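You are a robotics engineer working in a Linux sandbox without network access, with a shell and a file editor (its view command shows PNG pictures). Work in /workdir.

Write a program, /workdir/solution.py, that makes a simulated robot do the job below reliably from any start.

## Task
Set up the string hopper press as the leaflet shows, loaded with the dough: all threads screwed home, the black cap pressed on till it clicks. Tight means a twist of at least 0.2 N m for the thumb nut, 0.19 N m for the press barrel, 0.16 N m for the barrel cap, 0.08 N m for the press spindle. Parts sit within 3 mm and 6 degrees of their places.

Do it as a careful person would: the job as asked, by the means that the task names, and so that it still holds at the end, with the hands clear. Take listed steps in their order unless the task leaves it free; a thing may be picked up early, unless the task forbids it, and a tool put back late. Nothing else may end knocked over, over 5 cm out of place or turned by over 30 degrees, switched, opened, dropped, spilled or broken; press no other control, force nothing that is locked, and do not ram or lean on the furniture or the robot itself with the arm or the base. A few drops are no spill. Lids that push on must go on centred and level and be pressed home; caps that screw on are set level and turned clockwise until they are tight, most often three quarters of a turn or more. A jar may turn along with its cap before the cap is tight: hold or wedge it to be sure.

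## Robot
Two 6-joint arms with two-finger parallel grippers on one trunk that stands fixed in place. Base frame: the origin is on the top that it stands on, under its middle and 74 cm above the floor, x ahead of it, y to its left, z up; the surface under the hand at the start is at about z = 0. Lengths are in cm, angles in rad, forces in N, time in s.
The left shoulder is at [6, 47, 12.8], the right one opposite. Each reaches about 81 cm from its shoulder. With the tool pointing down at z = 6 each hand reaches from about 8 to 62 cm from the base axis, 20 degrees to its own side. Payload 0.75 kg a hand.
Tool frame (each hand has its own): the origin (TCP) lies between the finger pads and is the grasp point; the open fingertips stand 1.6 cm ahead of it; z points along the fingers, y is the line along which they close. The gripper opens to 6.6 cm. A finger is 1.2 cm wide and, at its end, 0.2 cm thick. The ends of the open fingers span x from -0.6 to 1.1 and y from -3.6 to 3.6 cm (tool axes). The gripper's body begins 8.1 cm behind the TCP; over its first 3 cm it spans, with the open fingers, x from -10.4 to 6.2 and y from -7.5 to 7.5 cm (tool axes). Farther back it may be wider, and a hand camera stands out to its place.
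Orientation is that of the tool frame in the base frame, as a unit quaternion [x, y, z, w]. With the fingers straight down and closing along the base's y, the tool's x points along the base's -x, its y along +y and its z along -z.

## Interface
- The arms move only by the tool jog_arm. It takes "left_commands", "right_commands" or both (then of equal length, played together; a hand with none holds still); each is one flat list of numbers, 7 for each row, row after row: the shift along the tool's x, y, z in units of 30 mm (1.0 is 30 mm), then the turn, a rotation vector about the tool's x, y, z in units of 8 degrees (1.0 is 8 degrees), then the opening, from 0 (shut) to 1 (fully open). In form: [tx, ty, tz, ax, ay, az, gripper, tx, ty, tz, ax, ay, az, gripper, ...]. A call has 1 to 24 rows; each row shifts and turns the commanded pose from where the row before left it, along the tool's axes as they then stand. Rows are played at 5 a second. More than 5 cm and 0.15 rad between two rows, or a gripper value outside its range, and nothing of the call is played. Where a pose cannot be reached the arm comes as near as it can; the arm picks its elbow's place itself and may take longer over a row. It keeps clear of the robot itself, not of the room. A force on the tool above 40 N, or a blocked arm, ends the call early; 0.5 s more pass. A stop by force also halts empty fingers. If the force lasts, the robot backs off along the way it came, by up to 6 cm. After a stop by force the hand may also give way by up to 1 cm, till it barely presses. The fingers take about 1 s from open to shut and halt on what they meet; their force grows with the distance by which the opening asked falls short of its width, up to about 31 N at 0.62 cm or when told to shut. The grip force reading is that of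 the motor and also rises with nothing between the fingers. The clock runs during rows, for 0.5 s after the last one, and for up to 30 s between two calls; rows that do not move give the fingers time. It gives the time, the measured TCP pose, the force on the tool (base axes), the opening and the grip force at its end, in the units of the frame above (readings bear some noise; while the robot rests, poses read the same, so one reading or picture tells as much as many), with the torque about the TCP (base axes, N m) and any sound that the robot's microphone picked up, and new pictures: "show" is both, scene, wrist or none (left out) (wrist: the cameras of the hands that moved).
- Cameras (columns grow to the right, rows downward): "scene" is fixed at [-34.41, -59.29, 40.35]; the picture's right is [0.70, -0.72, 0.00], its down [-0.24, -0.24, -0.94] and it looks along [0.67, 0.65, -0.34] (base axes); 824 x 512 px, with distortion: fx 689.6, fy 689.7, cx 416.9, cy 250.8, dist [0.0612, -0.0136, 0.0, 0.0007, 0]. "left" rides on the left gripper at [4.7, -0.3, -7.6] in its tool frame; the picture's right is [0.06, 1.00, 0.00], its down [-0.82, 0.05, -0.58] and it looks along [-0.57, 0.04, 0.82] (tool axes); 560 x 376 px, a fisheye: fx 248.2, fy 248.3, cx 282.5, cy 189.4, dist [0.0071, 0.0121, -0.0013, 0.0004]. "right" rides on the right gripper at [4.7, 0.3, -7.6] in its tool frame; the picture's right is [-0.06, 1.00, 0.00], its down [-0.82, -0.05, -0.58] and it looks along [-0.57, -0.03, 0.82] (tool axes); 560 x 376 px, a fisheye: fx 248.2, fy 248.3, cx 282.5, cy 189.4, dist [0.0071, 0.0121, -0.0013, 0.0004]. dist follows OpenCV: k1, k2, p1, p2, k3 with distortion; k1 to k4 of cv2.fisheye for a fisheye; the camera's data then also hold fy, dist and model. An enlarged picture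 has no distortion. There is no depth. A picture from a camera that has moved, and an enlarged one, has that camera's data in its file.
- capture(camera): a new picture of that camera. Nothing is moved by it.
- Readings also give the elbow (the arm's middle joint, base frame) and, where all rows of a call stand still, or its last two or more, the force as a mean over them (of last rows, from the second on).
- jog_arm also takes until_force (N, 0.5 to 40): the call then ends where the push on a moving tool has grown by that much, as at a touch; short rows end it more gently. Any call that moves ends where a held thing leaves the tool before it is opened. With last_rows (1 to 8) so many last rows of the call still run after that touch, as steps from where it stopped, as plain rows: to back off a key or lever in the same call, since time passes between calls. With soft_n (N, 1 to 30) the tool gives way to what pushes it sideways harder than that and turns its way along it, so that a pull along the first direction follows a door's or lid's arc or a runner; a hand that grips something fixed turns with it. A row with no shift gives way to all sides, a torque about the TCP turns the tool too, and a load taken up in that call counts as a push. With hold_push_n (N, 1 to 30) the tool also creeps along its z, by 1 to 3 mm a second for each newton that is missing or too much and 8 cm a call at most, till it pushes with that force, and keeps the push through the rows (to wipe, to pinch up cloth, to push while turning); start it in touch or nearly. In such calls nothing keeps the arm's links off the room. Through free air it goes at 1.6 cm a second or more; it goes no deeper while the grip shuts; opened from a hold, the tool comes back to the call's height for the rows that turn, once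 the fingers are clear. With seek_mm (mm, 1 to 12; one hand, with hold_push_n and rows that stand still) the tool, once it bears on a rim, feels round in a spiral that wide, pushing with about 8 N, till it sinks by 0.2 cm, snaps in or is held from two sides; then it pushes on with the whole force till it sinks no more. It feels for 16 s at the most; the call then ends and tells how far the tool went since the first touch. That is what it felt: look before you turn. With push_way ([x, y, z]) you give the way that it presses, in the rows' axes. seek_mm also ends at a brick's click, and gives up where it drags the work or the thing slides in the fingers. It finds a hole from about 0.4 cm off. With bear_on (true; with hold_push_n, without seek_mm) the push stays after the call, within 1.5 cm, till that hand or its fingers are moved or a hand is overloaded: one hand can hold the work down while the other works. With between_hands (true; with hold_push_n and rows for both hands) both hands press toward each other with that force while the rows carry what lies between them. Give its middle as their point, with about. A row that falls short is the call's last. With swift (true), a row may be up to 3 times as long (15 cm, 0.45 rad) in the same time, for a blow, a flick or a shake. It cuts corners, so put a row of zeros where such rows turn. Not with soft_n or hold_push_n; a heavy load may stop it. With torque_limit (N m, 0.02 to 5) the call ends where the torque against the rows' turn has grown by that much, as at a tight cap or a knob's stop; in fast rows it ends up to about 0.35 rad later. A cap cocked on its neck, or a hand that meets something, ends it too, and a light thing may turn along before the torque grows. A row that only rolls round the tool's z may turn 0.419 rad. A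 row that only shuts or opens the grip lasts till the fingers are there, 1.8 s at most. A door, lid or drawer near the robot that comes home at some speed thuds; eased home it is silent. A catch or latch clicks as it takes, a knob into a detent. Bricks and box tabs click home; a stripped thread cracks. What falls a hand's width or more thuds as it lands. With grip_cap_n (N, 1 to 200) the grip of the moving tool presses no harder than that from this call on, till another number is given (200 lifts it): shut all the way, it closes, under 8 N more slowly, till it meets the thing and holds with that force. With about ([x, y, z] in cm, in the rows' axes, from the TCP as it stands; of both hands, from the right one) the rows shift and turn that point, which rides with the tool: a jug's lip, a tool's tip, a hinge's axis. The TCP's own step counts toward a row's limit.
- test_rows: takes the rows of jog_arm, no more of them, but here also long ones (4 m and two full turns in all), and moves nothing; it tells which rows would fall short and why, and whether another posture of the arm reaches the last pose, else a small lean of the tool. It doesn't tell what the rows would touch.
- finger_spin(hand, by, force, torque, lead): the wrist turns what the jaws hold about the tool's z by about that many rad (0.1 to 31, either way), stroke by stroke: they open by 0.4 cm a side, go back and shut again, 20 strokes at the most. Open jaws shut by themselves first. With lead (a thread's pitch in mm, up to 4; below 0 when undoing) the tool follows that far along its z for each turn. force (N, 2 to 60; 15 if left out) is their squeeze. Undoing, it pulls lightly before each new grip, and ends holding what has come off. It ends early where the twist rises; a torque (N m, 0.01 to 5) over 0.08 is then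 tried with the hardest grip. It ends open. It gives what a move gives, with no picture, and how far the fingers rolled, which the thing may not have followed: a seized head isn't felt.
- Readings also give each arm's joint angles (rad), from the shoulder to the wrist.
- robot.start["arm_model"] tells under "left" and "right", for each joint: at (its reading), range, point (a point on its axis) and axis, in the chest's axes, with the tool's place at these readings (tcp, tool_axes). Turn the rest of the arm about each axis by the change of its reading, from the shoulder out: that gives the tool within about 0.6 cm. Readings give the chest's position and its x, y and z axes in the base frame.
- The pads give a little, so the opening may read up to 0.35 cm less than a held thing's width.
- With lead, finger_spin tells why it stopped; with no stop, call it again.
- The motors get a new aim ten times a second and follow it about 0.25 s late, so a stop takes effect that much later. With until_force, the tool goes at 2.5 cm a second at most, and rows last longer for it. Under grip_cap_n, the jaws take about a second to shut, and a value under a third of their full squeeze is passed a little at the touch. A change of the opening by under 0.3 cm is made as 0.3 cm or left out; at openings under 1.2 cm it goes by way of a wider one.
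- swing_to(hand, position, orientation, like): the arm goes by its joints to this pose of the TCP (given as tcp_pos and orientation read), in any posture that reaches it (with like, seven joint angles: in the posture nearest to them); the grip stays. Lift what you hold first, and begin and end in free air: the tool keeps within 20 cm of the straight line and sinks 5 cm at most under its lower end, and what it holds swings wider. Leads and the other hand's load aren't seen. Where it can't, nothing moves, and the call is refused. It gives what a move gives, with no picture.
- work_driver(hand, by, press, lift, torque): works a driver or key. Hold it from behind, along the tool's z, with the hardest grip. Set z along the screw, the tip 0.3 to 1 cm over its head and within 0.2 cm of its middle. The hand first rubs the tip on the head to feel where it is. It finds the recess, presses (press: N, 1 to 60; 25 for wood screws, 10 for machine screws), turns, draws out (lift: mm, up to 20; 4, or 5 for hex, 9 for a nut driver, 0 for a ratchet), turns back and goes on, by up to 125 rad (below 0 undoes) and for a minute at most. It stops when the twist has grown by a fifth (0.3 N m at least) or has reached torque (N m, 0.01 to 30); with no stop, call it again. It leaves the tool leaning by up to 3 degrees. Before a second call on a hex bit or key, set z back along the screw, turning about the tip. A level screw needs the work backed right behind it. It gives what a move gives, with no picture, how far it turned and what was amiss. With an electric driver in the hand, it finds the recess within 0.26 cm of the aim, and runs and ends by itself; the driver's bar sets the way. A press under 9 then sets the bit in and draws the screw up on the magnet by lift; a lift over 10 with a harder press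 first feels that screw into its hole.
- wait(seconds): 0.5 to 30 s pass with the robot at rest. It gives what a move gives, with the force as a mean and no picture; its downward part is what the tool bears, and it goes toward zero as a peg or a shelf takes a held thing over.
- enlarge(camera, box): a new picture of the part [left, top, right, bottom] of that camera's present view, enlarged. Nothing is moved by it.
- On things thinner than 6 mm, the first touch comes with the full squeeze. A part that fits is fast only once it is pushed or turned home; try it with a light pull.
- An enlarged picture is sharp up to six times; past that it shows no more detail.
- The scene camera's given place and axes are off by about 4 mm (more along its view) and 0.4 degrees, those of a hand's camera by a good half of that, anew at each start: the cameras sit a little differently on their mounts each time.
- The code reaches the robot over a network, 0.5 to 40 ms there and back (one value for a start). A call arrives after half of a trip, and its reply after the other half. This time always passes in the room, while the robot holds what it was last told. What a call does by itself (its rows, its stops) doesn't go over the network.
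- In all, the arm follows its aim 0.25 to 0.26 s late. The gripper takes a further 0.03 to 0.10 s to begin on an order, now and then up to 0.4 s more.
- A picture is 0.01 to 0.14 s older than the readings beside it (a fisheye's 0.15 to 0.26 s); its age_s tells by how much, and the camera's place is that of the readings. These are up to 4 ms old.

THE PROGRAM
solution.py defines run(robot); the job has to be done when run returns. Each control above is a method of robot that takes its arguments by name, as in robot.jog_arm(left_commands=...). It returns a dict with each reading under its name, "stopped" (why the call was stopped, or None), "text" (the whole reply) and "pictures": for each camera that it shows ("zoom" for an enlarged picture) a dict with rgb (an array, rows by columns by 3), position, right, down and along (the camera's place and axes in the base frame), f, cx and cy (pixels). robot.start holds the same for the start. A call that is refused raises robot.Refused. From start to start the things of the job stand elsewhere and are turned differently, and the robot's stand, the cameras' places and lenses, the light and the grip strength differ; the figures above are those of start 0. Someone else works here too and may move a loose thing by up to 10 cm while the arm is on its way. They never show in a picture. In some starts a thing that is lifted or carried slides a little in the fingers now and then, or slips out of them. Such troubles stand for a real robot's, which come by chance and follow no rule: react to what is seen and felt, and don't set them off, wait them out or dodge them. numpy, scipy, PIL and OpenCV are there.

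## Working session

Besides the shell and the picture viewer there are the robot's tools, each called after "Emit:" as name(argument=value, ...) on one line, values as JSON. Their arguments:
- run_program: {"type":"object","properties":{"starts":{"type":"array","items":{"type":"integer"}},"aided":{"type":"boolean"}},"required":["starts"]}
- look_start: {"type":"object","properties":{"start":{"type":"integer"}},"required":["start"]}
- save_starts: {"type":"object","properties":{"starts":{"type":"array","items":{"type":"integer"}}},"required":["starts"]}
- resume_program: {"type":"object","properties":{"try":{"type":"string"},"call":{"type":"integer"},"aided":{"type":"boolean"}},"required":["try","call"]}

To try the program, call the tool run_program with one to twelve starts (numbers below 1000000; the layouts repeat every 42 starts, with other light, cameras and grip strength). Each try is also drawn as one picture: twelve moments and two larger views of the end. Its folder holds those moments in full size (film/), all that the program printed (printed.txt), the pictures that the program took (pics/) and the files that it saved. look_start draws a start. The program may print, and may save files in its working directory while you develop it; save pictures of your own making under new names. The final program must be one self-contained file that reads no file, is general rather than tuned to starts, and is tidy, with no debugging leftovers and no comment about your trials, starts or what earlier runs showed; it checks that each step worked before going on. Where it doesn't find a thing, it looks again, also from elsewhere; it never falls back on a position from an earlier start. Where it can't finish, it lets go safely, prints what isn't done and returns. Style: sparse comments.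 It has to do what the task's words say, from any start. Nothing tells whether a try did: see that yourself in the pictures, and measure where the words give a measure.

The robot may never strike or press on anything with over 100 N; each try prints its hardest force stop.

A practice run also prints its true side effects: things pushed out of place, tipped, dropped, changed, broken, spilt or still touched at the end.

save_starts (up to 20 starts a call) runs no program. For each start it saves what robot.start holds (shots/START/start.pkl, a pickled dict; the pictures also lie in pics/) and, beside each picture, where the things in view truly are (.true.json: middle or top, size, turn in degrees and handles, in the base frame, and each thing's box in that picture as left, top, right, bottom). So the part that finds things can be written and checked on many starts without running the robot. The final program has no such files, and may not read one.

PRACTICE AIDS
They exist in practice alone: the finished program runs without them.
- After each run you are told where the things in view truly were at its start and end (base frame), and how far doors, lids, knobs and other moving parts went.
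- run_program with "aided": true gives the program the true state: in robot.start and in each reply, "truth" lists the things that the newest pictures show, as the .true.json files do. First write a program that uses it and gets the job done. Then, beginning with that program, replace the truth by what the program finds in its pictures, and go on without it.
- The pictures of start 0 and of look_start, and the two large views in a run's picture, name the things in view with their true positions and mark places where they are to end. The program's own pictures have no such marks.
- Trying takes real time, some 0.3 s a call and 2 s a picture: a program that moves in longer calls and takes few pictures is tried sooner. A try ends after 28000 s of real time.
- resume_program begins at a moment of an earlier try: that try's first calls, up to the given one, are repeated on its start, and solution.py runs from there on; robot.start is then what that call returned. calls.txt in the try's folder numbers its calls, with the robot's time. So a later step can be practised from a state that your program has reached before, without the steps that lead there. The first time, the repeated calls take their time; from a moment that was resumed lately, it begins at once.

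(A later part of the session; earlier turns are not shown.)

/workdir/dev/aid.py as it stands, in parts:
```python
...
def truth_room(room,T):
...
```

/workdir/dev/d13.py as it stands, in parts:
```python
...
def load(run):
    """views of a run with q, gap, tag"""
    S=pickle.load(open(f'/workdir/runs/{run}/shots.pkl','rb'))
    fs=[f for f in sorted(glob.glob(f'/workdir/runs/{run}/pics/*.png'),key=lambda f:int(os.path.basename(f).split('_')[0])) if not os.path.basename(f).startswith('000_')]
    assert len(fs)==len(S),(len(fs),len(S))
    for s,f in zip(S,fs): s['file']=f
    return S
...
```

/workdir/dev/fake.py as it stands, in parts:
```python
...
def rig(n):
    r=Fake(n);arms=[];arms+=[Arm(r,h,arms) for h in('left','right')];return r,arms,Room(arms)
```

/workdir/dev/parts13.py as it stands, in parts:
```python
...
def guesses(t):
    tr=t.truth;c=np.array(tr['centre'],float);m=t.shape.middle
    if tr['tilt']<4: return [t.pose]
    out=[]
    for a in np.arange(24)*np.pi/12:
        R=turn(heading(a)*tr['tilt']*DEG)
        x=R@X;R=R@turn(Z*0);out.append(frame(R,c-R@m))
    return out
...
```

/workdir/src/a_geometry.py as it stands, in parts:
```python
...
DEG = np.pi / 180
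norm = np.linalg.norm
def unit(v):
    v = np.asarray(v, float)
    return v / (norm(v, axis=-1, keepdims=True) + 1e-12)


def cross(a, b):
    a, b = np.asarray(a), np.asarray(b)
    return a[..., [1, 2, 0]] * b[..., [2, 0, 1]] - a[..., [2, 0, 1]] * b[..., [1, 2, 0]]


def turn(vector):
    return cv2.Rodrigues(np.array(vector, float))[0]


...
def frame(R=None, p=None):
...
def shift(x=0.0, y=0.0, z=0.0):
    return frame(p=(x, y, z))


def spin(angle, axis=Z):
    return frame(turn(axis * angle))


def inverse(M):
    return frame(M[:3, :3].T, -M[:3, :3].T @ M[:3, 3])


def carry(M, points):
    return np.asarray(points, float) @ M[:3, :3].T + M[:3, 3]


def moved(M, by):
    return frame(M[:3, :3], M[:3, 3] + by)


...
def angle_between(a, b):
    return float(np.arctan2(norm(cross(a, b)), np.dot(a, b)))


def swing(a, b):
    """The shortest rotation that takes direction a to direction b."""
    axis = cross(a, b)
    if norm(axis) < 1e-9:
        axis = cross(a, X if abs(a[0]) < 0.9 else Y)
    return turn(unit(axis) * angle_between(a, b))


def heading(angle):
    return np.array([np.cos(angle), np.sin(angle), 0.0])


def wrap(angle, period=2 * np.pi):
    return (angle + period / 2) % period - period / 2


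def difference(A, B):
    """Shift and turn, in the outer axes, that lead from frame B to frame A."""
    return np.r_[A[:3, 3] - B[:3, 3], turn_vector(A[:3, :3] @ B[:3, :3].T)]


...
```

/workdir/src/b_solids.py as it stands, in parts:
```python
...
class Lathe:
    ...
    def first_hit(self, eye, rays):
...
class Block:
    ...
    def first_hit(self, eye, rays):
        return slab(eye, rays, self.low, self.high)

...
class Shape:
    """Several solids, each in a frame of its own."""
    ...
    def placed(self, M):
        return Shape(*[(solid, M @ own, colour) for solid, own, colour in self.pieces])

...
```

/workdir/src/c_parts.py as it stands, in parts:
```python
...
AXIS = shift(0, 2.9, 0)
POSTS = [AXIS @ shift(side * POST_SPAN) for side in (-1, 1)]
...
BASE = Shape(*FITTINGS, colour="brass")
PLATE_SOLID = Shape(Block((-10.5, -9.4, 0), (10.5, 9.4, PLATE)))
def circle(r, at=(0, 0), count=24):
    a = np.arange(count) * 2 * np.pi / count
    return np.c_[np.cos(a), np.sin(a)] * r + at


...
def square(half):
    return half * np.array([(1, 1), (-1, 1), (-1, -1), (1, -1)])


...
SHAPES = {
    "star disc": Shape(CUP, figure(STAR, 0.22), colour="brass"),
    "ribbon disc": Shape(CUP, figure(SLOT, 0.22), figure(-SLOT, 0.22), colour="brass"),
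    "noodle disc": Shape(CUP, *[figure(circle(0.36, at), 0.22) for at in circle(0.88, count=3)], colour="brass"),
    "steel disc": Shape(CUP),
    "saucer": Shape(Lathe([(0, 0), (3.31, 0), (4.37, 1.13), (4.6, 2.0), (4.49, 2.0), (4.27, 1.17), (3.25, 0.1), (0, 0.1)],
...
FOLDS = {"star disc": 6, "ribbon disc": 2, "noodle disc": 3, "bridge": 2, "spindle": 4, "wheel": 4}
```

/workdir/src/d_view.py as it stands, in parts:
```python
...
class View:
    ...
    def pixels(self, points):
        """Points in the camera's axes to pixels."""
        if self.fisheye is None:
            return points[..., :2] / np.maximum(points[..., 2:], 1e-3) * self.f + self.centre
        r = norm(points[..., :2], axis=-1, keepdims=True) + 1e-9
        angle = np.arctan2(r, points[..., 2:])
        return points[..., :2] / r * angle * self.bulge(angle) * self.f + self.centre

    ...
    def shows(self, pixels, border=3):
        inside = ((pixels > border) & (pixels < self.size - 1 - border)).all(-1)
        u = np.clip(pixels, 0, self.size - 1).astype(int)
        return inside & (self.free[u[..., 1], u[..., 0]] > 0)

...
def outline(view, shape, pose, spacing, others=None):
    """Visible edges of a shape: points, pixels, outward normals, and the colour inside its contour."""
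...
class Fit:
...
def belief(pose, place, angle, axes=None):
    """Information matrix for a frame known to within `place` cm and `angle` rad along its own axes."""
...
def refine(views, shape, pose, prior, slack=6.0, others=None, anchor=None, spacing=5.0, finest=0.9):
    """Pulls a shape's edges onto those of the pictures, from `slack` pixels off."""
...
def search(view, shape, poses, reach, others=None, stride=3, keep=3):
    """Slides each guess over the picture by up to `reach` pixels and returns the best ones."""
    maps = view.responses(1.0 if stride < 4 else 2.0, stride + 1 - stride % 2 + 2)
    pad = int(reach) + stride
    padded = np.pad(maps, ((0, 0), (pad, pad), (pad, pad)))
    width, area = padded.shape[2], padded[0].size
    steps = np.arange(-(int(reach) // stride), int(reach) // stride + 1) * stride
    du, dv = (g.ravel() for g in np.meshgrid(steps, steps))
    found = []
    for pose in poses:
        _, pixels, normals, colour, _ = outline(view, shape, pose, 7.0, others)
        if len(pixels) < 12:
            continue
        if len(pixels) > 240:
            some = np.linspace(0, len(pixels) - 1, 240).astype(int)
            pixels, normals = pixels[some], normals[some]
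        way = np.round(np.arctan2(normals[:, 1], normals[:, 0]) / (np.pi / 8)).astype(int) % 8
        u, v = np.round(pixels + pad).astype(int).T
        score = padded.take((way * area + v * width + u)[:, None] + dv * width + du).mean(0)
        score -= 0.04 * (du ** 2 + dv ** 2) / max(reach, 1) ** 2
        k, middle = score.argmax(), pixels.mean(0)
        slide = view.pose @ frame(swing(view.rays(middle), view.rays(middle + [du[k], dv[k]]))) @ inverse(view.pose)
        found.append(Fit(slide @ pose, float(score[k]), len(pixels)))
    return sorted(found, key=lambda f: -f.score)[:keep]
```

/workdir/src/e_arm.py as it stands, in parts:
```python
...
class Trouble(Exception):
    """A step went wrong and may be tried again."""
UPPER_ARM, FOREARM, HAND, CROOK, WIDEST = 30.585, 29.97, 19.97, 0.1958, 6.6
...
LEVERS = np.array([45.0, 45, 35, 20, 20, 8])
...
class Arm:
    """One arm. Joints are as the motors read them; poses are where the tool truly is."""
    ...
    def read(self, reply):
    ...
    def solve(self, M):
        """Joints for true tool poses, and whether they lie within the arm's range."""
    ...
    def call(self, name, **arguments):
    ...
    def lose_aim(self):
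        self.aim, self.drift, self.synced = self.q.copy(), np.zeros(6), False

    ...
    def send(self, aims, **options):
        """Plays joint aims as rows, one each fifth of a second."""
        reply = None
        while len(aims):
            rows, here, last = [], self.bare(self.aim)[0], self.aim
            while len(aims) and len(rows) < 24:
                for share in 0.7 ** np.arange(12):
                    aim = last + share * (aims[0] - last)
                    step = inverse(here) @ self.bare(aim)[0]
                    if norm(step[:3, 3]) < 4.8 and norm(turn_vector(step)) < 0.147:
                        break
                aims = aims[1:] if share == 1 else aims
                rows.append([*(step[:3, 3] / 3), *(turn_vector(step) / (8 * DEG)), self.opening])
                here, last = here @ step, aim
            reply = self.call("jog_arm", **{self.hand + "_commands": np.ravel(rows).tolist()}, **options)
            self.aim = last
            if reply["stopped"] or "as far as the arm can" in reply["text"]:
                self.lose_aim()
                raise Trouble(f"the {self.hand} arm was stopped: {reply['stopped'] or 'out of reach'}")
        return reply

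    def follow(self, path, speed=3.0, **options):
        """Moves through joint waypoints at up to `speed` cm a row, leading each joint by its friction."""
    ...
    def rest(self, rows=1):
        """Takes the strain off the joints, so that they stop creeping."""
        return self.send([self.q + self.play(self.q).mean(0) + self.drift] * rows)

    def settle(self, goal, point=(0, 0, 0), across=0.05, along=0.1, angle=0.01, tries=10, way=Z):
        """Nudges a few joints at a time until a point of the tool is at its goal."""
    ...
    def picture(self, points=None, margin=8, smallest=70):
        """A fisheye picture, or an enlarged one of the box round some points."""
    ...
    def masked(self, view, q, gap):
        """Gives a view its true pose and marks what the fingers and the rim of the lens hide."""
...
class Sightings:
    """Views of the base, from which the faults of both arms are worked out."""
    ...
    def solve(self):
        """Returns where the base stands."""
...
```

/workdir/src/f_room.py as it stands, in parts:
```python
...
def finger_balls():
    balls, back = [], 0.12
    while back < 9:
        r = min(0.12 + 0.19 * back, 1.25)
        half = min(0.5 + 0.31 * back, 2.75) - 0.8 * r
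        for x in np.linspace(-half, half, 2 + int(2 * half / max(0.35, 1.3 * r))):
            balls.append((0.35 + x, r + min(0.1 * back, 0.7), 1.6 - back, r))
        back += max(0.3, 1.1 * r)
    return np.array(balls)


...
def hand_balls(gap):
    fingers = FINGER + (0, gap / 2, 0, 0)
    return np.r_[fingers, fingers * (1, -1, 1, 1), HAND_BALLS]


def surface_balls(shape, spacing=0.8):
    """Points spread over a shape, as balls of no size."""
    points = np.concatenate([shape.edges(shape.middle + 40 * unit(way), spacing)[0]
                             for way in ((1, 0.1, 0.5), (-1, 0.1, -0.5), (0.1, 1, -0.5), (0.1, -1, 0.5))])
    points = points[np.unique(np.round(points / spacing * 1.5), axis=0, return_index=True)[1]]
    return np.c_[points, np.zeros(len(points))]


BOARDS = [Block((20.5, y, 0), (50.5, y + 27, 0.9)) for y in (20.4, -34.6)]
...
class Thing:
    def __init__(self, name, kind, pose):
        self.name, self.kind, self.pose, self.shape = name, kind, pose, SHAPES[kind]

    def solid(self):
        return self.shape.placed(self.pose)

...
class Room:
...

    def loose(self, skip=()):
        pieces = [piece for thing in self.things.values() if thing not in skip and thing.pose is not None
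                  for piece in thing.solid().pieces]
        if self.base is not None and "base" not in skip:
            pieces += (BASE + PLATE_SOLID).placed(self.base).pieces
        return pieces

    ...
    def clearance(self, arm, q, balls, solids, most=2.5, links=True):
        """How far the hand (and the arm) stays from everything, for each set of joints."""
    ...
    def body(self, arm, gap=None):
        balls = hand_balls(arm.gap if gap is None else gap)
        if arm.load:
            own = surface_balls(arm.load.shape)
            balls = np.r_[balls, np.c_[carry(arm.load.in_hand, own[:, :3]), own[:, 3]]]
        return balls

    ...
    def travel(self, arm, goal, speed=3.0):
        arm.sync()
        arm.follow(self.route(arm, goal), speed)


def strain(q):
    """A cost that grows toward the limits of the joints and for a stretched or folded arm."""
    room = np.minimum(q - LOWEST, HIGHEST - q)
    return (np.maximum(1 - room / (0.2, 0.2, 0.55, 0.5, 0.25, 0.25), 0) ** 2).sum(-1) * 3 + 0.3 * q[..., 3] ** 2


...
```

```bash
cd /workdir && python - <<'E'
p='src/d_view.py';s=open(p).read()
s=s.replace('''        found.append(Fit(slide @ pose, float(score[k]), len(pixels)))
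    return sorted(found, key=lambda f: -f.score)[:keep]
''','''        found.append((Fit(slide @ pose, float(score[k]), len(pixels)), pose))
    return sorted(found, key=lambda f: -f[0].score)[:keep]


def match(views, shape, guesses, place, angle, others=None, axes=None, keep=3):
    """The best fit of a shape that lies about `place` cm and `angle` rad from one of the guesses."""
    view, best = views[-1], Fit(guesses[0])
    scale = view.f[0] / norm(carry(guesses[0], shape.middle) - view.pose[:3, 3])
    reach = min(2.5 * np.max(place) * scale + 3, 150)
    stride = 2 if reach < 20 else 3 if reach < 45 else 5
    for start, guess in search(view, shape, guesses, reach, others, stride, keep):
        fit = refine(views, shape, start.pose, belief(guess, place, angle, axes), stride + 2.5, others, guess)
        best = max(best, fit, key=lambda f: f.score)
    return best
''')
open(p,'w').write(s)
p='src/e_arm.py';s=open(p).read()
s=s.replace('''            raise Trouble(f"the {self.hand} arm was stopped: {reply['stopped'] or 'out of reach'}")''','''            raise Trouble(f"the {self.hand} arm was stopped: {reply['stopped'] or 'out of reach'}")''')
open(p,'w').write(s)
p='src/f_room.py';s=open(p).read()
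s=s.replace('''        half = min(0.5 + 0.31 * back, 2.75) - 0.8 * r
        for x in np.linspace(-half, half, 2 + int(2 * half / max(0.35, 1.3 * r))):
            balls.append((0.35 + x, r + min(0.1 * back, 0.7), 1.6 - back, r))''','''        low, high = max(min(-0.6, -0.36 * back), -2.9) + 0.8 * r, min(1.0 + 0.32 * back, 3.4) - 0.8 * r
        for x in np.linspace(low, high, 2 + int((high - low) / max(0.35, 1.3 * r))):
            balls.append((x, r + min(0.1 * back, 0.7), 1.6 - back, r))''')
s=s.replace('''    def __init__(self, name, kind, pose):
        self.name, self.kind, self.pose, self.shape = name, kind, pose, SHAPES[kind]
''','''    """A part: loose at `pose`, in a hand at `in_hand`, or on the base at `seat`."""

    def __init__(self, name, kind, pose):
        self.name, self.kind, self.pose, self.shape = name, kind, pose, SHAPES[kind]
        self.in_hand = self.seat = None
''')
s=s.replace('''    def loose(self, skip=()):''','''    def set_base(self, pose):
        self.base = pose
        for thing in self.things.values():
            if thing.seat is not None:
                thing.pose = pose @ thing.seat

    def loose(self, skip=()):''')
open(p,'w').write(s)
E
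cat > src/g_sight.py <<'E'


# ---------------------------------------------------------------- looking at things

def around(point, radius):
    return point + radius * np.r_[np.eye(3), -np.eye(3)]


def tilt(pose):
    return angle_between(pose[:3, 2], Z)


def righted(pose, about=(0, 0, 0)):
    """The same pose with its axis straight up."""
    R = swing(pose[:3, 2], Z) @ pose[:3, :3]
    return frame(R, carry(pose, about) - R @ about)


def turned(pose, vector, about):
    pivot = frame(p=carry(pose, about))
    return pivot @ frame(turn(vector)) @ inverse(pivot) @ pose


class Eyes:
    def __init__(self, room):
        self.room, self.sightings = room, Sightings(room.arms)

    def cover(self, view, skip=()):
        """Whatever may hide something else from this view."""
        pieces = list(PLATE_SOLID.placed(self.room.base).pieces) if "base" in skip else []
        pieces += self.room.loose(skip)
        for arm in self.room.arms:
            if arm.load and arm.load not in skip:
                pieces += arm.load.shape.placed(arm.tool() @ arm.load.in_hand).pieces
        return Shape(*pieces) if pieces else None

    def close_up(self, arm, shape, pose, margin=1.2):
        return arm.picture(around(carry(pose, shape.middle), max(4.0, 0.9 * shape.radius + margin)))

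    def station(self, arm, place=0.5, skip=()):
        """Finds the base, with all that sits on it, in a new wide picture."""
        room, view = self.room, arm.picture()
        seated = [thing for thing in room.things.values() if thing.seat is not None and thing not in skip]
        shape = Shape(*BASE.pieces, *[piece for thing in seated for piece in thing.shape.placed(thing.seat).pieces])
        level = righted(room.base)
        level[2, 3] = 0
        fit = match([view], shape, [level], (place, place, 0.3), (0.01, 0.01, 0.02 + 0.03 * place),
                    self.cover(view, ["base"] + seated))
        note("station", arm, fit, room.base)
        if fit.score < 0.35 or fit.count < 40:
            raise Trouble("the base is not where it was")
        room.set_base(fit.pose)
        return view, fit

    def loose_thing(self, arm, thing, place=0.6, angle=0.06):
        """Measures a thing from where the hand is."""
        view = self.close_up(arm, thing.shape, thing.pose, 2 * place)
        folds = FOLDS.get(thing.kind)
        turns = np.arange(0, 2 * np.pi / folds, 0.2) if folds and thing.kind != "bridge" else [0]
        others = self.cover(view, [thing])
        fit = match([view], thing.shape, [thing.pose @ spin(wrap(a, 2 * np.pi / (folds or 1))) for a in turns],
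                    place, (angle, angle, 0.1), others)
        if tilt(fit.pose) < 4 * DEG:
            level = righted(fit.pose, thing.shape.middle)
            fit = refine([view], thing.shape, level, belief(level, place, (0.005, 0.005, 0.1)), 3.0, others)
        note(thing.name, arm, fit, thing.pose, view, thing.shape)
        if fit.score < 0.3:
            raise Trouble(f"the {thing.name} is not where it was")
        thing.pose = fit.pose
        return fit

    def seated_thing(self, arm, thing, place=0.12, angle=(0.01, 0.01, 0.03)):
        """Measures how a thing sits on the base, which has just been found from the same place."""
        view = self.close_up(arm, thing.shape, thing.pose)
        fit = match([view], thing.shape, [thing.pose], place, angle, self.cover(view, [thing]))
        note(thing.name, arm, fit, thing.pose, view, thing.shape)
        return fit

    def held_thing(self, arm, place=0.2, angle=0.04):
        """Measures how the load sits between the fingers."""
        thing, tool = arm.load, arm.tool()
        guess = tool @ thing.in_hand
        view = self.close_up(arm, thing.shape, guess)
        pivot = frame(p=carry(inverse(thing.in_hand), (0, 0, 0.8)))
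        shape = thing.shape.placed(inverse(pivot))
        fit = match([view], shape, [guess @ pivot], (place, 0.08, place), (0.025, angle, 0.05), axes=tool[:3, :3])
        note("held " + thing.name, arm, fit, guess @ pivot, view, shape)
        if fit.score < 0.25:
            raise Trouble(f"the {thing.name} is not seen in the hand")
        thing.in_hand = inverse(tool) @ fit.pose @ inverse(pivot)
        return fit

    def outlook(self, arm, pose, points):
        """A free pose near this one from which the camera sees most of these points."""
        room = self.room
        lens = arm.masked(arm.lens, arm.q, arm.gap)
        held = arm.load.shape.placed(inverse(arm.mount) @ arm.load.in_hand) if arm.load else None
        flat = unit(cross(pose[:3, 1], Z))
        flat, across = flat * np.sign(flat @ pose[:3, 0]), cross(Z, flat)
        shifts = np.array([up * Z - back * flat + side * across for up in (0, 2, 4) for back in (0, 2, 3.5, 5, 6.5)
                           for side in (0, -3, 3, -6, 6)])
        poses = np.array([moved(pose, by) for by in shifts])
        q, reached = arm.solve(poses)
        worth = []
        for M in poses:
            local = carry(inverse(M @ arm.mount), points)
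            seen = lens.shows(lens.pixels(local), 8)
            worth.append((seen & (held.first_hit(np.zeros(3), local) > 1) if held else seen).mean())
        order = [k for k in np.argsort(0.04 * norm(shifts, axis=1) + 0.03 * strain(q) - worth) if reached[k]]
        balls, solids = room.body(arm), room.solids()
        for k in order:
            if room.clearance(arm, q[k], balls, solids)[0] > 0.7:
                return q[k]
        raise Trouble("no free place to look from")
E
cat > src/h_hands.py <<'E'


# ---------------------------------------------------------------- taking and setting down

# height of the grip on the part, its width there, how far the fingertips reach past it, and the squeeze
GRIPS = {
    "star disc": (0.7, 4.0, 0.35, 15), "ribbon disc": (0.7, 4.0, 0.35, 15), "noodle disc": (0.7, 4.0, 0.35, 15),
    "steel disc": (0.75, 4.0, 0.3, 15), "saucer": (1.6, 0.1, 0.4, 25), "bridge": (0.24, 5.58, 0.6, 31),
    "nut": (1.2, 2.75, 0.55, 20), "dough": (3.2, 3.4, 1.0, 4), "barrel": (7.5, 4.8, 0.9, 31),
    "piston": (2.3, 1.38, 0.5, 20), "cap": (2.5, 2.57, 0.6, 25), "spindle": (5.07, 2.76, 0.6, 25),
    "wheel": (1.2, 2.61, 0.4, 25), "black cap": (0.8, 2.0, 0.45, 20),
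}
TIPS = 1.55
FLIP = np.diag([-1.0, 1, -1, 1])


def grasps(kind, leans):
    """Tool frames in a part's own frame, and how far each leans from its axis."""
    height, _, past, _ = GRIPS[kind]
    rolls = (0, np.pi) if kind == "bridge" else np.arange(24) * np.pi / 12
    place = shift(0, 4.44, height) @ spin(-15 * DEG, X) if kind == "saucer" else shift(z=height)
    found = [(spin(roll) @ place @ spin(lean * DEG, Y) @ FLIP @ spin(half) @ shift(z=past - TIPS), abs(lean))
             for lean in leans for roll in rolls for half in (0, np.pi)[:1 + (kind == "saucer")]]
    return np.array([f[0] for f in found]), np.array([f[1] for f in found])


def likenesses(kind):
    """The turns that leave a part looking the same."""
    folds = FOLDS[kind] if kind in FOLDS and kind != "spindle" else 24
    return np.array([spin(2 * np.pi * k / folds) for k in range(folds)])


def approach_gap(kind):
    return min(GRIPS[kind][1] + 1.3, WIDEST)


class Hands:
    def __init__(self, room, eyes):
        self.room, self.eyes = room, eyes

    def costs(self, arm, poses, lift):
        """Joints and strain for tool poses that also have to be reached from `lift` cm above."""
        q, reached = arm.solve(poses)
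        above = poses.copy()
        above[..., 2, 3] += lift
        high, also = arm.solve(above)
        good = reached & also & (abs(high - q).max(-1) < 0.8)
        return q, np.where(good, np.maximum(strain(q), strain(high)), np.inf)

    def room_for(self, arm, pose, kind, solids, links=True):
        """How clear the open hand stays on its way in to a pose."""
        q, reached = arm.solve([pose @ shift(z=-back) for back in (0, 1.2, 3.5)])
        return self.room.clearance(arm, q, hand_balls(approach_gap(kind)), solids, 1.0, links).min() if reached.all() else -1

    def plan(self, thing, goals, arms, leans, lift, liking=None):
        """The best arm and grasp for taking a thing from where it lies to one of the goals."""
        frames, slants = grasps(thing.kind, leans)
        goals = (np.asarray(goals)[:, None] @ likenesses(thing.kind)).reshape(-1, 4, 4)
        options = []
        for arm in arms:
            taking = self.costs(arm, thing.pose @ frames, 3.0)[1] + slants / 15
            taking = taking + (liking(arm, thing.pose @ frames) if liking else 0)
            for k in np.flatnonzero(np.isfinite(taking)):
                setting = self.costs(arm, goals @ frames[k], lift)[1]
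                if np.isfinite(setting).any():
                    options.append((taking[k] + setting.min(), arm, frames[k], setting))
        here, there = self.room.solids(), self.room.solids([thing])
        best = None
        for cost, arm, grasp, setting in sorted(options, key=lambda option: option[0]):
            if best and cost > best[0]:
                break
            space = min(self.room_for(arm, thing.pose @ grasp, thing.kind, there),
                        self.room_for(arm, thing.pose @ grasp, thing.kind, thing.solid(), False) + 0.3)
            if space < 0.05:
                continue
            for k in np.argsort(setting)[:12]:
                if np.isfinite(setting[k]) and self.room_for(arm, goals[k] @ grasp, thing.kind, there) > -0.1:
                    cost += setting[k] - setting.min() + 4 * max(0.6 - space, 0)
                    if not best or cost < best[0]:
                        best = cost, arm, grasp, goals[k]
                    break
        return best

    def take(self, arm, thing, grasp):
        """Measures the thing from just above it, closes the fingers on it and lifts it."""
        room, (_, width, _, force) = self.room, GRIPS[thing.kind]
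        arm.grip(max(approach_gap(thing.kind), 4.5))
        for _ in range(3):
            before = thing.pose
            room.travel(arm, arm.solve(thing.pose @ grasp @ shift(z=-3.5))[0])
            arm.rest()
            self.eyes.loose_thing(arm, thing)
            if norm(difference(thing.pose @ grasp, before @ grasp)[:3]) < 1.0:
                break
        goal = thing.pose @ grasp
        arm.opening = approach_gap(thing.kind) / WIDEST
        arm.line(goal @ shift(z=-1.6))
        arm.settle(goal @ shift(z=-1.6), (0, 0, 1), 0.15, 0.4, 0.03, 4, goal[:3, 2])
        arm.line(goal @ shift(z=-0.15), 0.5)
        arm.settle(goal, (0, 0, 1), 0.1, 0.07, 0.02, 8, goal[:3, 2])
        arm.rest()
        thing.in_hand = inverse(arm.tool()) @ thing.pose
        arm.grip(0, force, 2)
        note("grip", arm, goal)
        if abs(arm.gap - width) > 0.5:
            raise Trouble(f"the fingers missed the {thing.name}")
        thing.in_hand[1, 3] -= carry(thing.in_hand @ grasp, (0, 0, 1))[1]
        arm.load, thing.pose, thing.seat = thing, None, None
        arm.line(moved(arm.tool(), 3.0 * Z), 1.0)
        arm.rest()
        self.eyes.held_thing(arm)

    def placing(self, arm, goal, lift):
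        """Of all the poses in which the load looks as at the goal, the one the arm manages best."""
        thing, solids = arm.load, self.room.solids()
        goals = goal @ likenesses(thing.kind)
        q, cost = self.costs(arm, goals @ inverse(thing.in_hand), lift)
        cost = cost + norm((q - arm.q) * LEVERS, axis=1) / 100
        space = np.array([self.room_for(arm, pose @ inverse(thing.in_hand), thing.kind, solids) if np.isfinite(c) else -1
                          for pose, c in zip(goals, cost)])
        if space.max() < -0.25:
            raise Trouble(f"the {thing.name} cannot be set down as it is held")
        return likenesses(thing.kind)[np.argmin(np.where(space < -0.25, np.inf, cost - 4 * np.minimum(space, 0.6)))]

    def lower(self, arm, goal, heights):
        """Brings the load down over its goal, lining it up at each of the heights."""
        back, foot = inverse(arm.load.in_hand), arm.load.in_hand[:3, 3]
        for height in heights:
            last = height == heights[-1]
            arm.line(moved(goal, height * Z) @ back, 0.8)
            arm.settle(moved(goal, height * Z) @ back, foot, 0.04 if last else 0.08, 0.15, 0.012, 10 if last else 5)

    def height_over(self, arm, goal):
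        return (arm.tool() @ arm.load.in_hand)[2, 3] - goal[2, 3]

    def sink(self, arm, goal, slack=0.15):
        """Presses the load lightly into its place, stirring it where it sticks."""
        back = inverse(arm.load.in_hand)
        for press, stir in ((0.3, 0), (1.0, 0), (1.2, 0.15), (1.5, 0.35)):
            path = [moved(goal, stir * heading(a) * (a < 7) - press * Z) @ back for a in np.arange(10 if stir else 1) * 0.8]
            arm.follow(arm.solve(path)[0], 0.25)
            note("sink", arm, goal @ back, press)
            if self.height_over(arm, goal) < slack:
                break
        arm.rest()
        return self.height_over(arm, goal) < slack

    def let_go(self, arm, back=3.5):
        thing = arm.load
        thing.pose, arm.load = arm.tool() @ thing.in_hand, None
        arm.grip(approach_gap(thing.kind), rows=2)
        arm.line(arm.tool() @ shift(z=-back), 0.8)

    def set_down(self, arm, goal):
        goal = goal @ self.placing(arm, goal, 3.0)
        self.room.travel(arm, arm.solve(moved(goal, 3.0 * Z) @ inverse(arm.load.in_hand))[0])
        arm.rest()
        self.eyes.held_thing(arm)
        self.lower(arm, goal, [0.8])
        self.sink(arm, goal, 0.4)
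        thing = arm.load
        self.let_go(arm)
        thing.pose = frame(goal[:3, :3], np.r_[thing.pose[:2, 3], goal[2, 3]])

    def screw(self, arm, torque, pitch, force=20):
        """Turns the load clockwise until it is tight."""
        for _ in range(4):
            reply = arm.call("finger_spin", hand=arm.hand, by=31, force=force, torque=torque, lead=pitch)
            arm.lose_aim()
            arm.opening = arm.gap / WIDEST
            note("spin", arm, reply)
            break
E
cat > src/i_base.py <<'E'


# ---------------------------------------------------------------- bringing the base within reach

DRAG_SPREAD = 12.0
RIM = np.concatenate(np.linspace(square(1), np.roll(square(1), -1, 0), 10, endpoint=False)) * (10.5, 9.4)


def spots(states, points):
    """Where points of the base lie for each state (x, y, yaw)."""
    c, s = np.cos(states[..., 2:]), np.sin(states[..., 2:])
    x, y = np.transpose(points)[:2]
    return np.stack([states[..., :1] + c * x - s * y, states[..., 1:2] + s * x + c * y], -1)


def dragged(states, posts, steps):
    """How the base slides and turns when a post is moved by a step; also the line of the pull."""
    lever = spots(states, [post[:2, 3] for post in POSTS])[np.arange(len(states)), posts] - states[:, :2]
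    lever = lever[:, ::-1] * (-1, 1)
    swerve = (lever * steps).sum(1, keepdims=True) / (DRAG_SPREAD ** 2 + (lever ** 2).sum(1, keepdims=True))
    return states + np.c_[steps - swerve * lever, swerve], steps - swerve * lever


def awkwardness(room, states):
    """How hard it is for the arms to work at the press."""
    points = spots(states, [M[:2, 3] for M in [AXIS] + POSTS])
    left, right = (norm(points - arm.shoulder[:2], axis=-1) for arm in room.arms)
    over = lambda reach, most: np.maximum(reach - most, 0)
    return (2 * over(np.minimum(left[:, 0], right[:, 0]), 47.0) + 0.25 * over(right[:, 0], 48)
            + 0.25 * over(left[:, 1:], 54).sum(1) + over(np.minimum(left, right), 54).sum(1))


def floor_plan(room, things):
    """A function that gives the distance from points on the table to the nearest obstacle."""
    cells = np.ones((400, 400), np.uint8)
    cell = lambda points: np.round((np.asarray(points)[..., :2] + (20, 50)) * 4).astype(np.int32)
    outlines = [circle(5.6), carry(room.anchor, [(54, -16, 0), (54, 29, 0), (70, 29, 0), (70, -16, 0)])]
    outlines += [carry(room.anchor, Shape(board).corners) for board in BOARDS]
    outlines += [carry(thing.pose, surface_balls(thing.shape)[:, :3]) for thing in things]
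    for points in outlines:
        cv2.fillConvexPoly(cells, cv2.convexHull(cell(points)), 0)
    distance = cv2.distanceTransform(cells, cv2.DIST_L2, 5) / 4
    return lambda points: distance[tuple(np.clip(cell(points), 0, 399).T[::-1])].T


def plan_pulls(room, things):
    """Pulls (post, step) that slide the base to a good place, and how awkward that place still is."""
    space = floor_plan(room, things)
    states = np.array([[*room.base[:2, 3], np.arctan2(room.base[1, 0], room.base[0, 0])]])
    tight = min(space(spots(states, RIM)).min() - 0.25, 0.9)
    posts, ways = np.repeat([0, 1], 24), np.tile(circle(1.5), (2, 1))
    plans, spent = [[]], np.zeros(1)
    best = awkwardness(room, states)[0], [], states[0]
    for _ in range(6):
        parent, action = np.divmod(np.arange(len(states) * 48), 48)
        now, cost, grown = states[parent], spent[parent] + 0.6, []
        for length in range(1, 9):
            now = dragged(now, posts[action], ways[action])[0]
            gap = space(spots(now, RIM)).min(1)
            cost = cost + 0.02 + 0.02 * length * np.maximum(2.0 - gap, 0) ** 2
            now, cost, parent, action = (a[gap > tight] for a in (now, cost, parent, action))
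            grown.append((now, cost, parent, action, np.full(len(now), length)))
        now, cost, parent, action, length = (np.concatenate(column) for column in zip(*grown))
        if not len(now):
            break
        total = cost + awkwardness(room, now)
        order = np.argsort(total)
        order = order[np.sort(np.unique(np.round(now[order] / (1.5, 1.5, 0.15)), axis=0, return_index=True)[1])][:120]
        plans = [plans[parent[k]] + [(posts[action[k]], ways[action[k]] * length[k])] for k in order]
        states, spent = now[order], cost[order]
        if total[order[0]] < best[0]:
            best = total[order[0]], plans[0], states[0]
    return best


def pull_post(room, eyes, post, step):
    state = np.array([[*room.base[:2, 3], np.arctan2(room.base[1, 0], room.base[0, 0])]])
    line = unit(np.r_[dragged(state, [post], step[None])[1][0], 0])
    step, solids, options = np.r_[step, 0], room.solids(), []
    grip = POSTS[post] @ shift(z=4.6)
    for arm in room.arms:
        for sign in (-1, 1):
            for lean in range(-45, 46, 15):
                axes = turn(line * lean * DEG) @ np.array([cross(sign * line, -Z), sign * line, -Z]).T
                pose = frame(axes, carry(room.base @ grip, (0, 0, 0))) @ shift(z=-0.6)
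                q, reached = arm.solve([pose, moved(pose, 6 * Z), moved(pose, 1.2 * step), moved(pose, step + 6 * Z)])
                if reached.all() and np.ptp(q, axis=0).max() < 1.5:
                    space = min(room.clearance(arm, q[:2], hand_balls(3.6), solids).min() + 0.5,
                                room.clearance(arm, q[2:], hand_balls(3.6), room.solids(["base"])).min())
                    if space > 0.7:
                        options.append((strain(q).max() + abs(lean) / 30 + norm((q[1] - arm.q) * LEVERS) / 60, arm, pose))
    if not options:
        raise Trouble("no arm can pull the base")
    _, arm, pose = min(options, key=lambda option: option[0])
    relative = inverse(room.base) @ pose
    arm.grip(WIDEST)
    room.travel(arm, arm.solve(moved(pose, 6 * Z))[0])
    arm.rest()
    eyes.station(arm)
    pose = room.base @ relative
    arm.opening = 3.6 / WIDEST
    arm.line(moved(pose, 5.5 * Z))
    arm.line(pose, 1.0)
    arm.settle(pose, (0, 0, 1), 0.15, 0.4, 0.04, 5)
    arm.grip(0, 200, 2)
    start = arm.tool()[:3, 3]
    for _ in range(3):
        left = step - (arm.tool()[:3, 3] - start) * (1, 1, 0)
        if left @ unit(step) < 0.4 or arm.gap < 1.0:
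            break
        arm.line(moved(pose, step + 1.5 * line + (left if _ else 0)), 0.8)
        note("pull", arm, moved(pose, step))
    arm.rest(2)
    done = (arm.tool()[:3, 3] - start)[None, :2]
    arm.grip(3.6, rows=2)
    arm.line(moved(arm.tool(), 6 * Z), 1.2)
    for _ in range(8):
        state = dragged(state, [post], done / 8)[0]
    room.set_base(shift(*state[0, :2]) @ spin(state[0, 2]))
    return arm
E
cat >> dev/aid.py <<'E'
LOG=open('log.txt','w',buffering=1);np.set_printoptions(precision=2,suppress=True,linewidth=250)
NOW=dict(t=0,n=0,truth=[],pic=0)
def log(*a): print('%5.0f #%d'%(NOW['t'],NOW['n']),*a,file=LOG)
_call=Arm.call
def _logged(self,name,**k):
    r=_call(self,name,**k);NOW['n']+=1;NOW['t']=r.get('time_s',NOW['t'])
    if r.get('truth'): NOW['truth']=r['truth']
    t=r['text']
    if r['stopped'] or 'as far as' in t or 'sound' in t or 'heard' in t: log('  !!',name,r['stopped'],[l for l in t.split('\n') if not l.startswith(('left_','right_','chest','time_s'))and 'joints allow' not in l])
    return r
Arm.call=_logged
def dstr(A,B,axes=None):
    d=difference(A,B);R=np.eye(3) if axes is None else axes[:3,:3];return '%s %s'%(d[:3]@R,(d[3:]@R/DEG).round(1))
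def note(what,arm,*a):
    if isinstance(a[0],Fit):
        log(what,arm.hand[0],'score %.2f n %d'%(a[0].score,a[0].count),'moved',dstr(a[0].pose,a[1],arm.tool() if what.startswith('held') else None))
        if len(a)>2:
            im=a[2].rgb.copy();im[a[2].free==0]//=2
            for P,c in((a[1],(255,0,255)),(a[0].pose,(0,255,0))):
                for u in outline(a[2],a[3],P,7.)[1]: cv2.circle(im,tuple(int(x*16) for x in u),14,c,-1,cv2.LINE_AA,4)
            cv2.putText(im,'%d %s %.2f'%(NOW['n'],what,a[0].score),(4,22),0,.8,(255,255,255),2);cv2.imwrite('fit_%04d.jpg'%NOW['n'],im[...,::-1])
    elif isinstance(a[0],dict): log(what,arm.hand[0],[l for l in a[0]['text'].split('\n') if not l.startswith(('left_','right_','chest','time_s'))],'z %.2f gap %.2f'%(arm.tool()[2,3],arm.gap))
    else: log(what,arm.hand[0],'off',dstr(arm.tool(),a[0]),'gap %.2f sq %.1f F'%(arm.gap,arm.squeeze),arm.force,*a[1:])
E
cd dev && python - <<'E'
from fake import *
os.chdir('/tmp/w');exec(open('/workdir/dev/aid.py').read())
for n in range(20):
    r,arms,room=rig(n);truth_room(room,r.start['truth']);t=time.time()
    c,plan,end=plan_pulls(room,list(room.things.values()))
    ax=spots(end,[AXIS[:2,3]])[0]
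    print(n,room.anchor[:2,3],room.base[:2,3],'cost %.1f'%c,len(plan),end*[1,1,57.3],[round(norm(ax-a.shoulder[:2]),1) for a in arms],'%.1fs'%(time.time()-t),[(int(p),s.round().tolist()) for p,s in plan])
E
```

```text
0 [0. 0.] [29.8  6.9] cost 2.8 2 [ 16.31   3.58 -85.16] [np.float64(45.1), np.float64(52.5)] 0.1s [(0, [-12.0, 0.0]), (1, [-6.0, -4.0])]
1 [  0. -10.] [35.8 -4.1] cost 3.1 3 [  17.37   -1.13 -113.87] [np.float64(51.2), np.float64(46.9)] 0.1s [(0, [-9.0, 2.0]), (1, [-5.0, -3.0]), (1, [-12.0, 3.0])]
2 [0. 0.] [41.2  7.4] cost 4.1 3 [ 18.62   5.17 -81.09] [np.float64(44.2), np.float64(54.9)] 0.1s [(0, [-6.0, -2.0]), (1, [-12.0, 0.0]), (0, [-12.0, 0.0])]
3 [  0. -10.] [37.7 -4. ] cost 1.4 2 [21.92 -5.56 19.06] [np.float64(52.0), np.float64(46.7)] 0.2s [(0, [-10.0, 0.0]), (1, [-6.0, -2.0])]
4 [  0. -10.] [34.6 -3.5] cost 3.1 3 [  17.35   -1.53 -111.32] [np.float64(51.5), np.float64(46.6)] 0.1s [(0, [-6.0, 0.0]), (1, [-7.0, -2.0]), (1, [-10.0, 3.0])]
5 [  0. -10.] [37.8 -3.7] cost 1.4 2 [22.13 -5.53 14.35] [np.float64(52.0), np.float64(46.9)] 0.2s [(0, [-9.0, 0.0]), (1, [-7.0, -2.0])]
6 [  0. -10.] [38.3 -3. ] cost 3.8 3 [ 18.97  -3.55 -76.61] [np.float64(52.3), np.float64(46.9)] 0.1s [(0, [-9.0, 0.0]), (1, [-10.0, -3.0]), (0, [-7.0, 2.0])]
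7 [-0. -0.] [30.4  6.8] cost 2.8 1 [  26.11    8.1  -180.09] [np.float64(46.4), np.float64(55.9)] 0.5s [(0, [-4.0, 1.0])]
8 [0. 0.] [33.7  6.1] cost 3.3 2 [ 18.97   5.24 -82.75] [np.float64(44.3), np.float64(55.0)] 0.1s [(1, [-8.0, 0.0]), (0, [-12.0, 0.0])]
9 [0. 0.] [33.1  5.9] cost 3.0 2 [16.8   2.55 11.55] [np.float64(42.8), np.float64(53.4)] 0.2s [(0, [-12.0, 0.0]), (1, [-4.0, -4.0])]
10 [  0. -10.] [34.8 -3.9] cost 3.1 3 [  18.42   -1.54 -117.42] [np.float64(52.1), np.float64(46.6)] 0.1s [(0, [-4.0, 0.0]), (1, [-12.0, 0.0]), (1, [-6.0, 2.0])]
11 [0. 0.] [37.6  6.8] cost 2.1 2 [  17.4     4.27 -183.57] [np.float64(47.0), np.float64(49.6)] 0.2s [(0, [-9.0, 0.0]), (1, [-12.0, -3.0])]
12 [-5.  0.] [35.5  6.8] cost 3.5 2 [ 22.52   4.91 -96.45] [np.float64(46.7), np.float64(55.1)] 0.1s [(0, [-8.0, 0.0]), (1, [-10.0, -3.0])]
13 [  0. -10.] [32.8 -3.4] cost 1.5 2 [ 17.44   0.78 168.9 ] [np.float64(50.3), np.float64(46.2)] 0.2s [(1, [-12.0, 0.0]), (0, [-3.0, 5.0])]
14 [0. 0.] [39.5  5.6] cost 4.0 3 [ 19.17   4.77 -80.94] [np.float64(44.7), np.float64(54.6)] 0.1s [(0, [-4.0, 0.0]), (1, [-10.0, 0.0]), (0, [-12.0, 0.0])]
15 [-5.  0.] [32.9  6.4] cost 3.3 2 [ 23.04   4.79 -94.86] [np.float64(46.9), np.float64(55.2)] 0.1s [(0, [-8.0, 0.0]), (1, [-6.0, -2.0])]
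16 [ 0. -5.] [38.7  1.7] cost 4.0 4 [ 15.97   1.52 -85.91] [np.float64(47.1), np.float64(50.4)] 0.1s [(0, [-9.0, 0.0]), (1, [-8.0, 0.0]), (0, [-7.0, -2.0]), (1, [-6.0, 2.0])]
17 [  0. -10.] [32.2 -4.5] cost 0.7 1 [22.3  -5.71  9.99] [np.float64(52.3), np.float64(46.9)] 0.2s [(1, [-10.0, 0.0])]
18 [-5.  0.] [34.3  5.6] cost 3.7 2 [ 24.4    5.   -88.58] [np.float64(47.0), np.float64(56.2)] 0.1s [(0, [-9.0, 2.0]), (1, [-5.0, -3.0])]
19 [  0. -10.] [30.7 -2.3] cost 1.1 1 [  19.25   -1.03 -187.24] [np.float64(52.5), np.float64(45.0)] 0.1s [(0, [-12.0, 0.0])]
```

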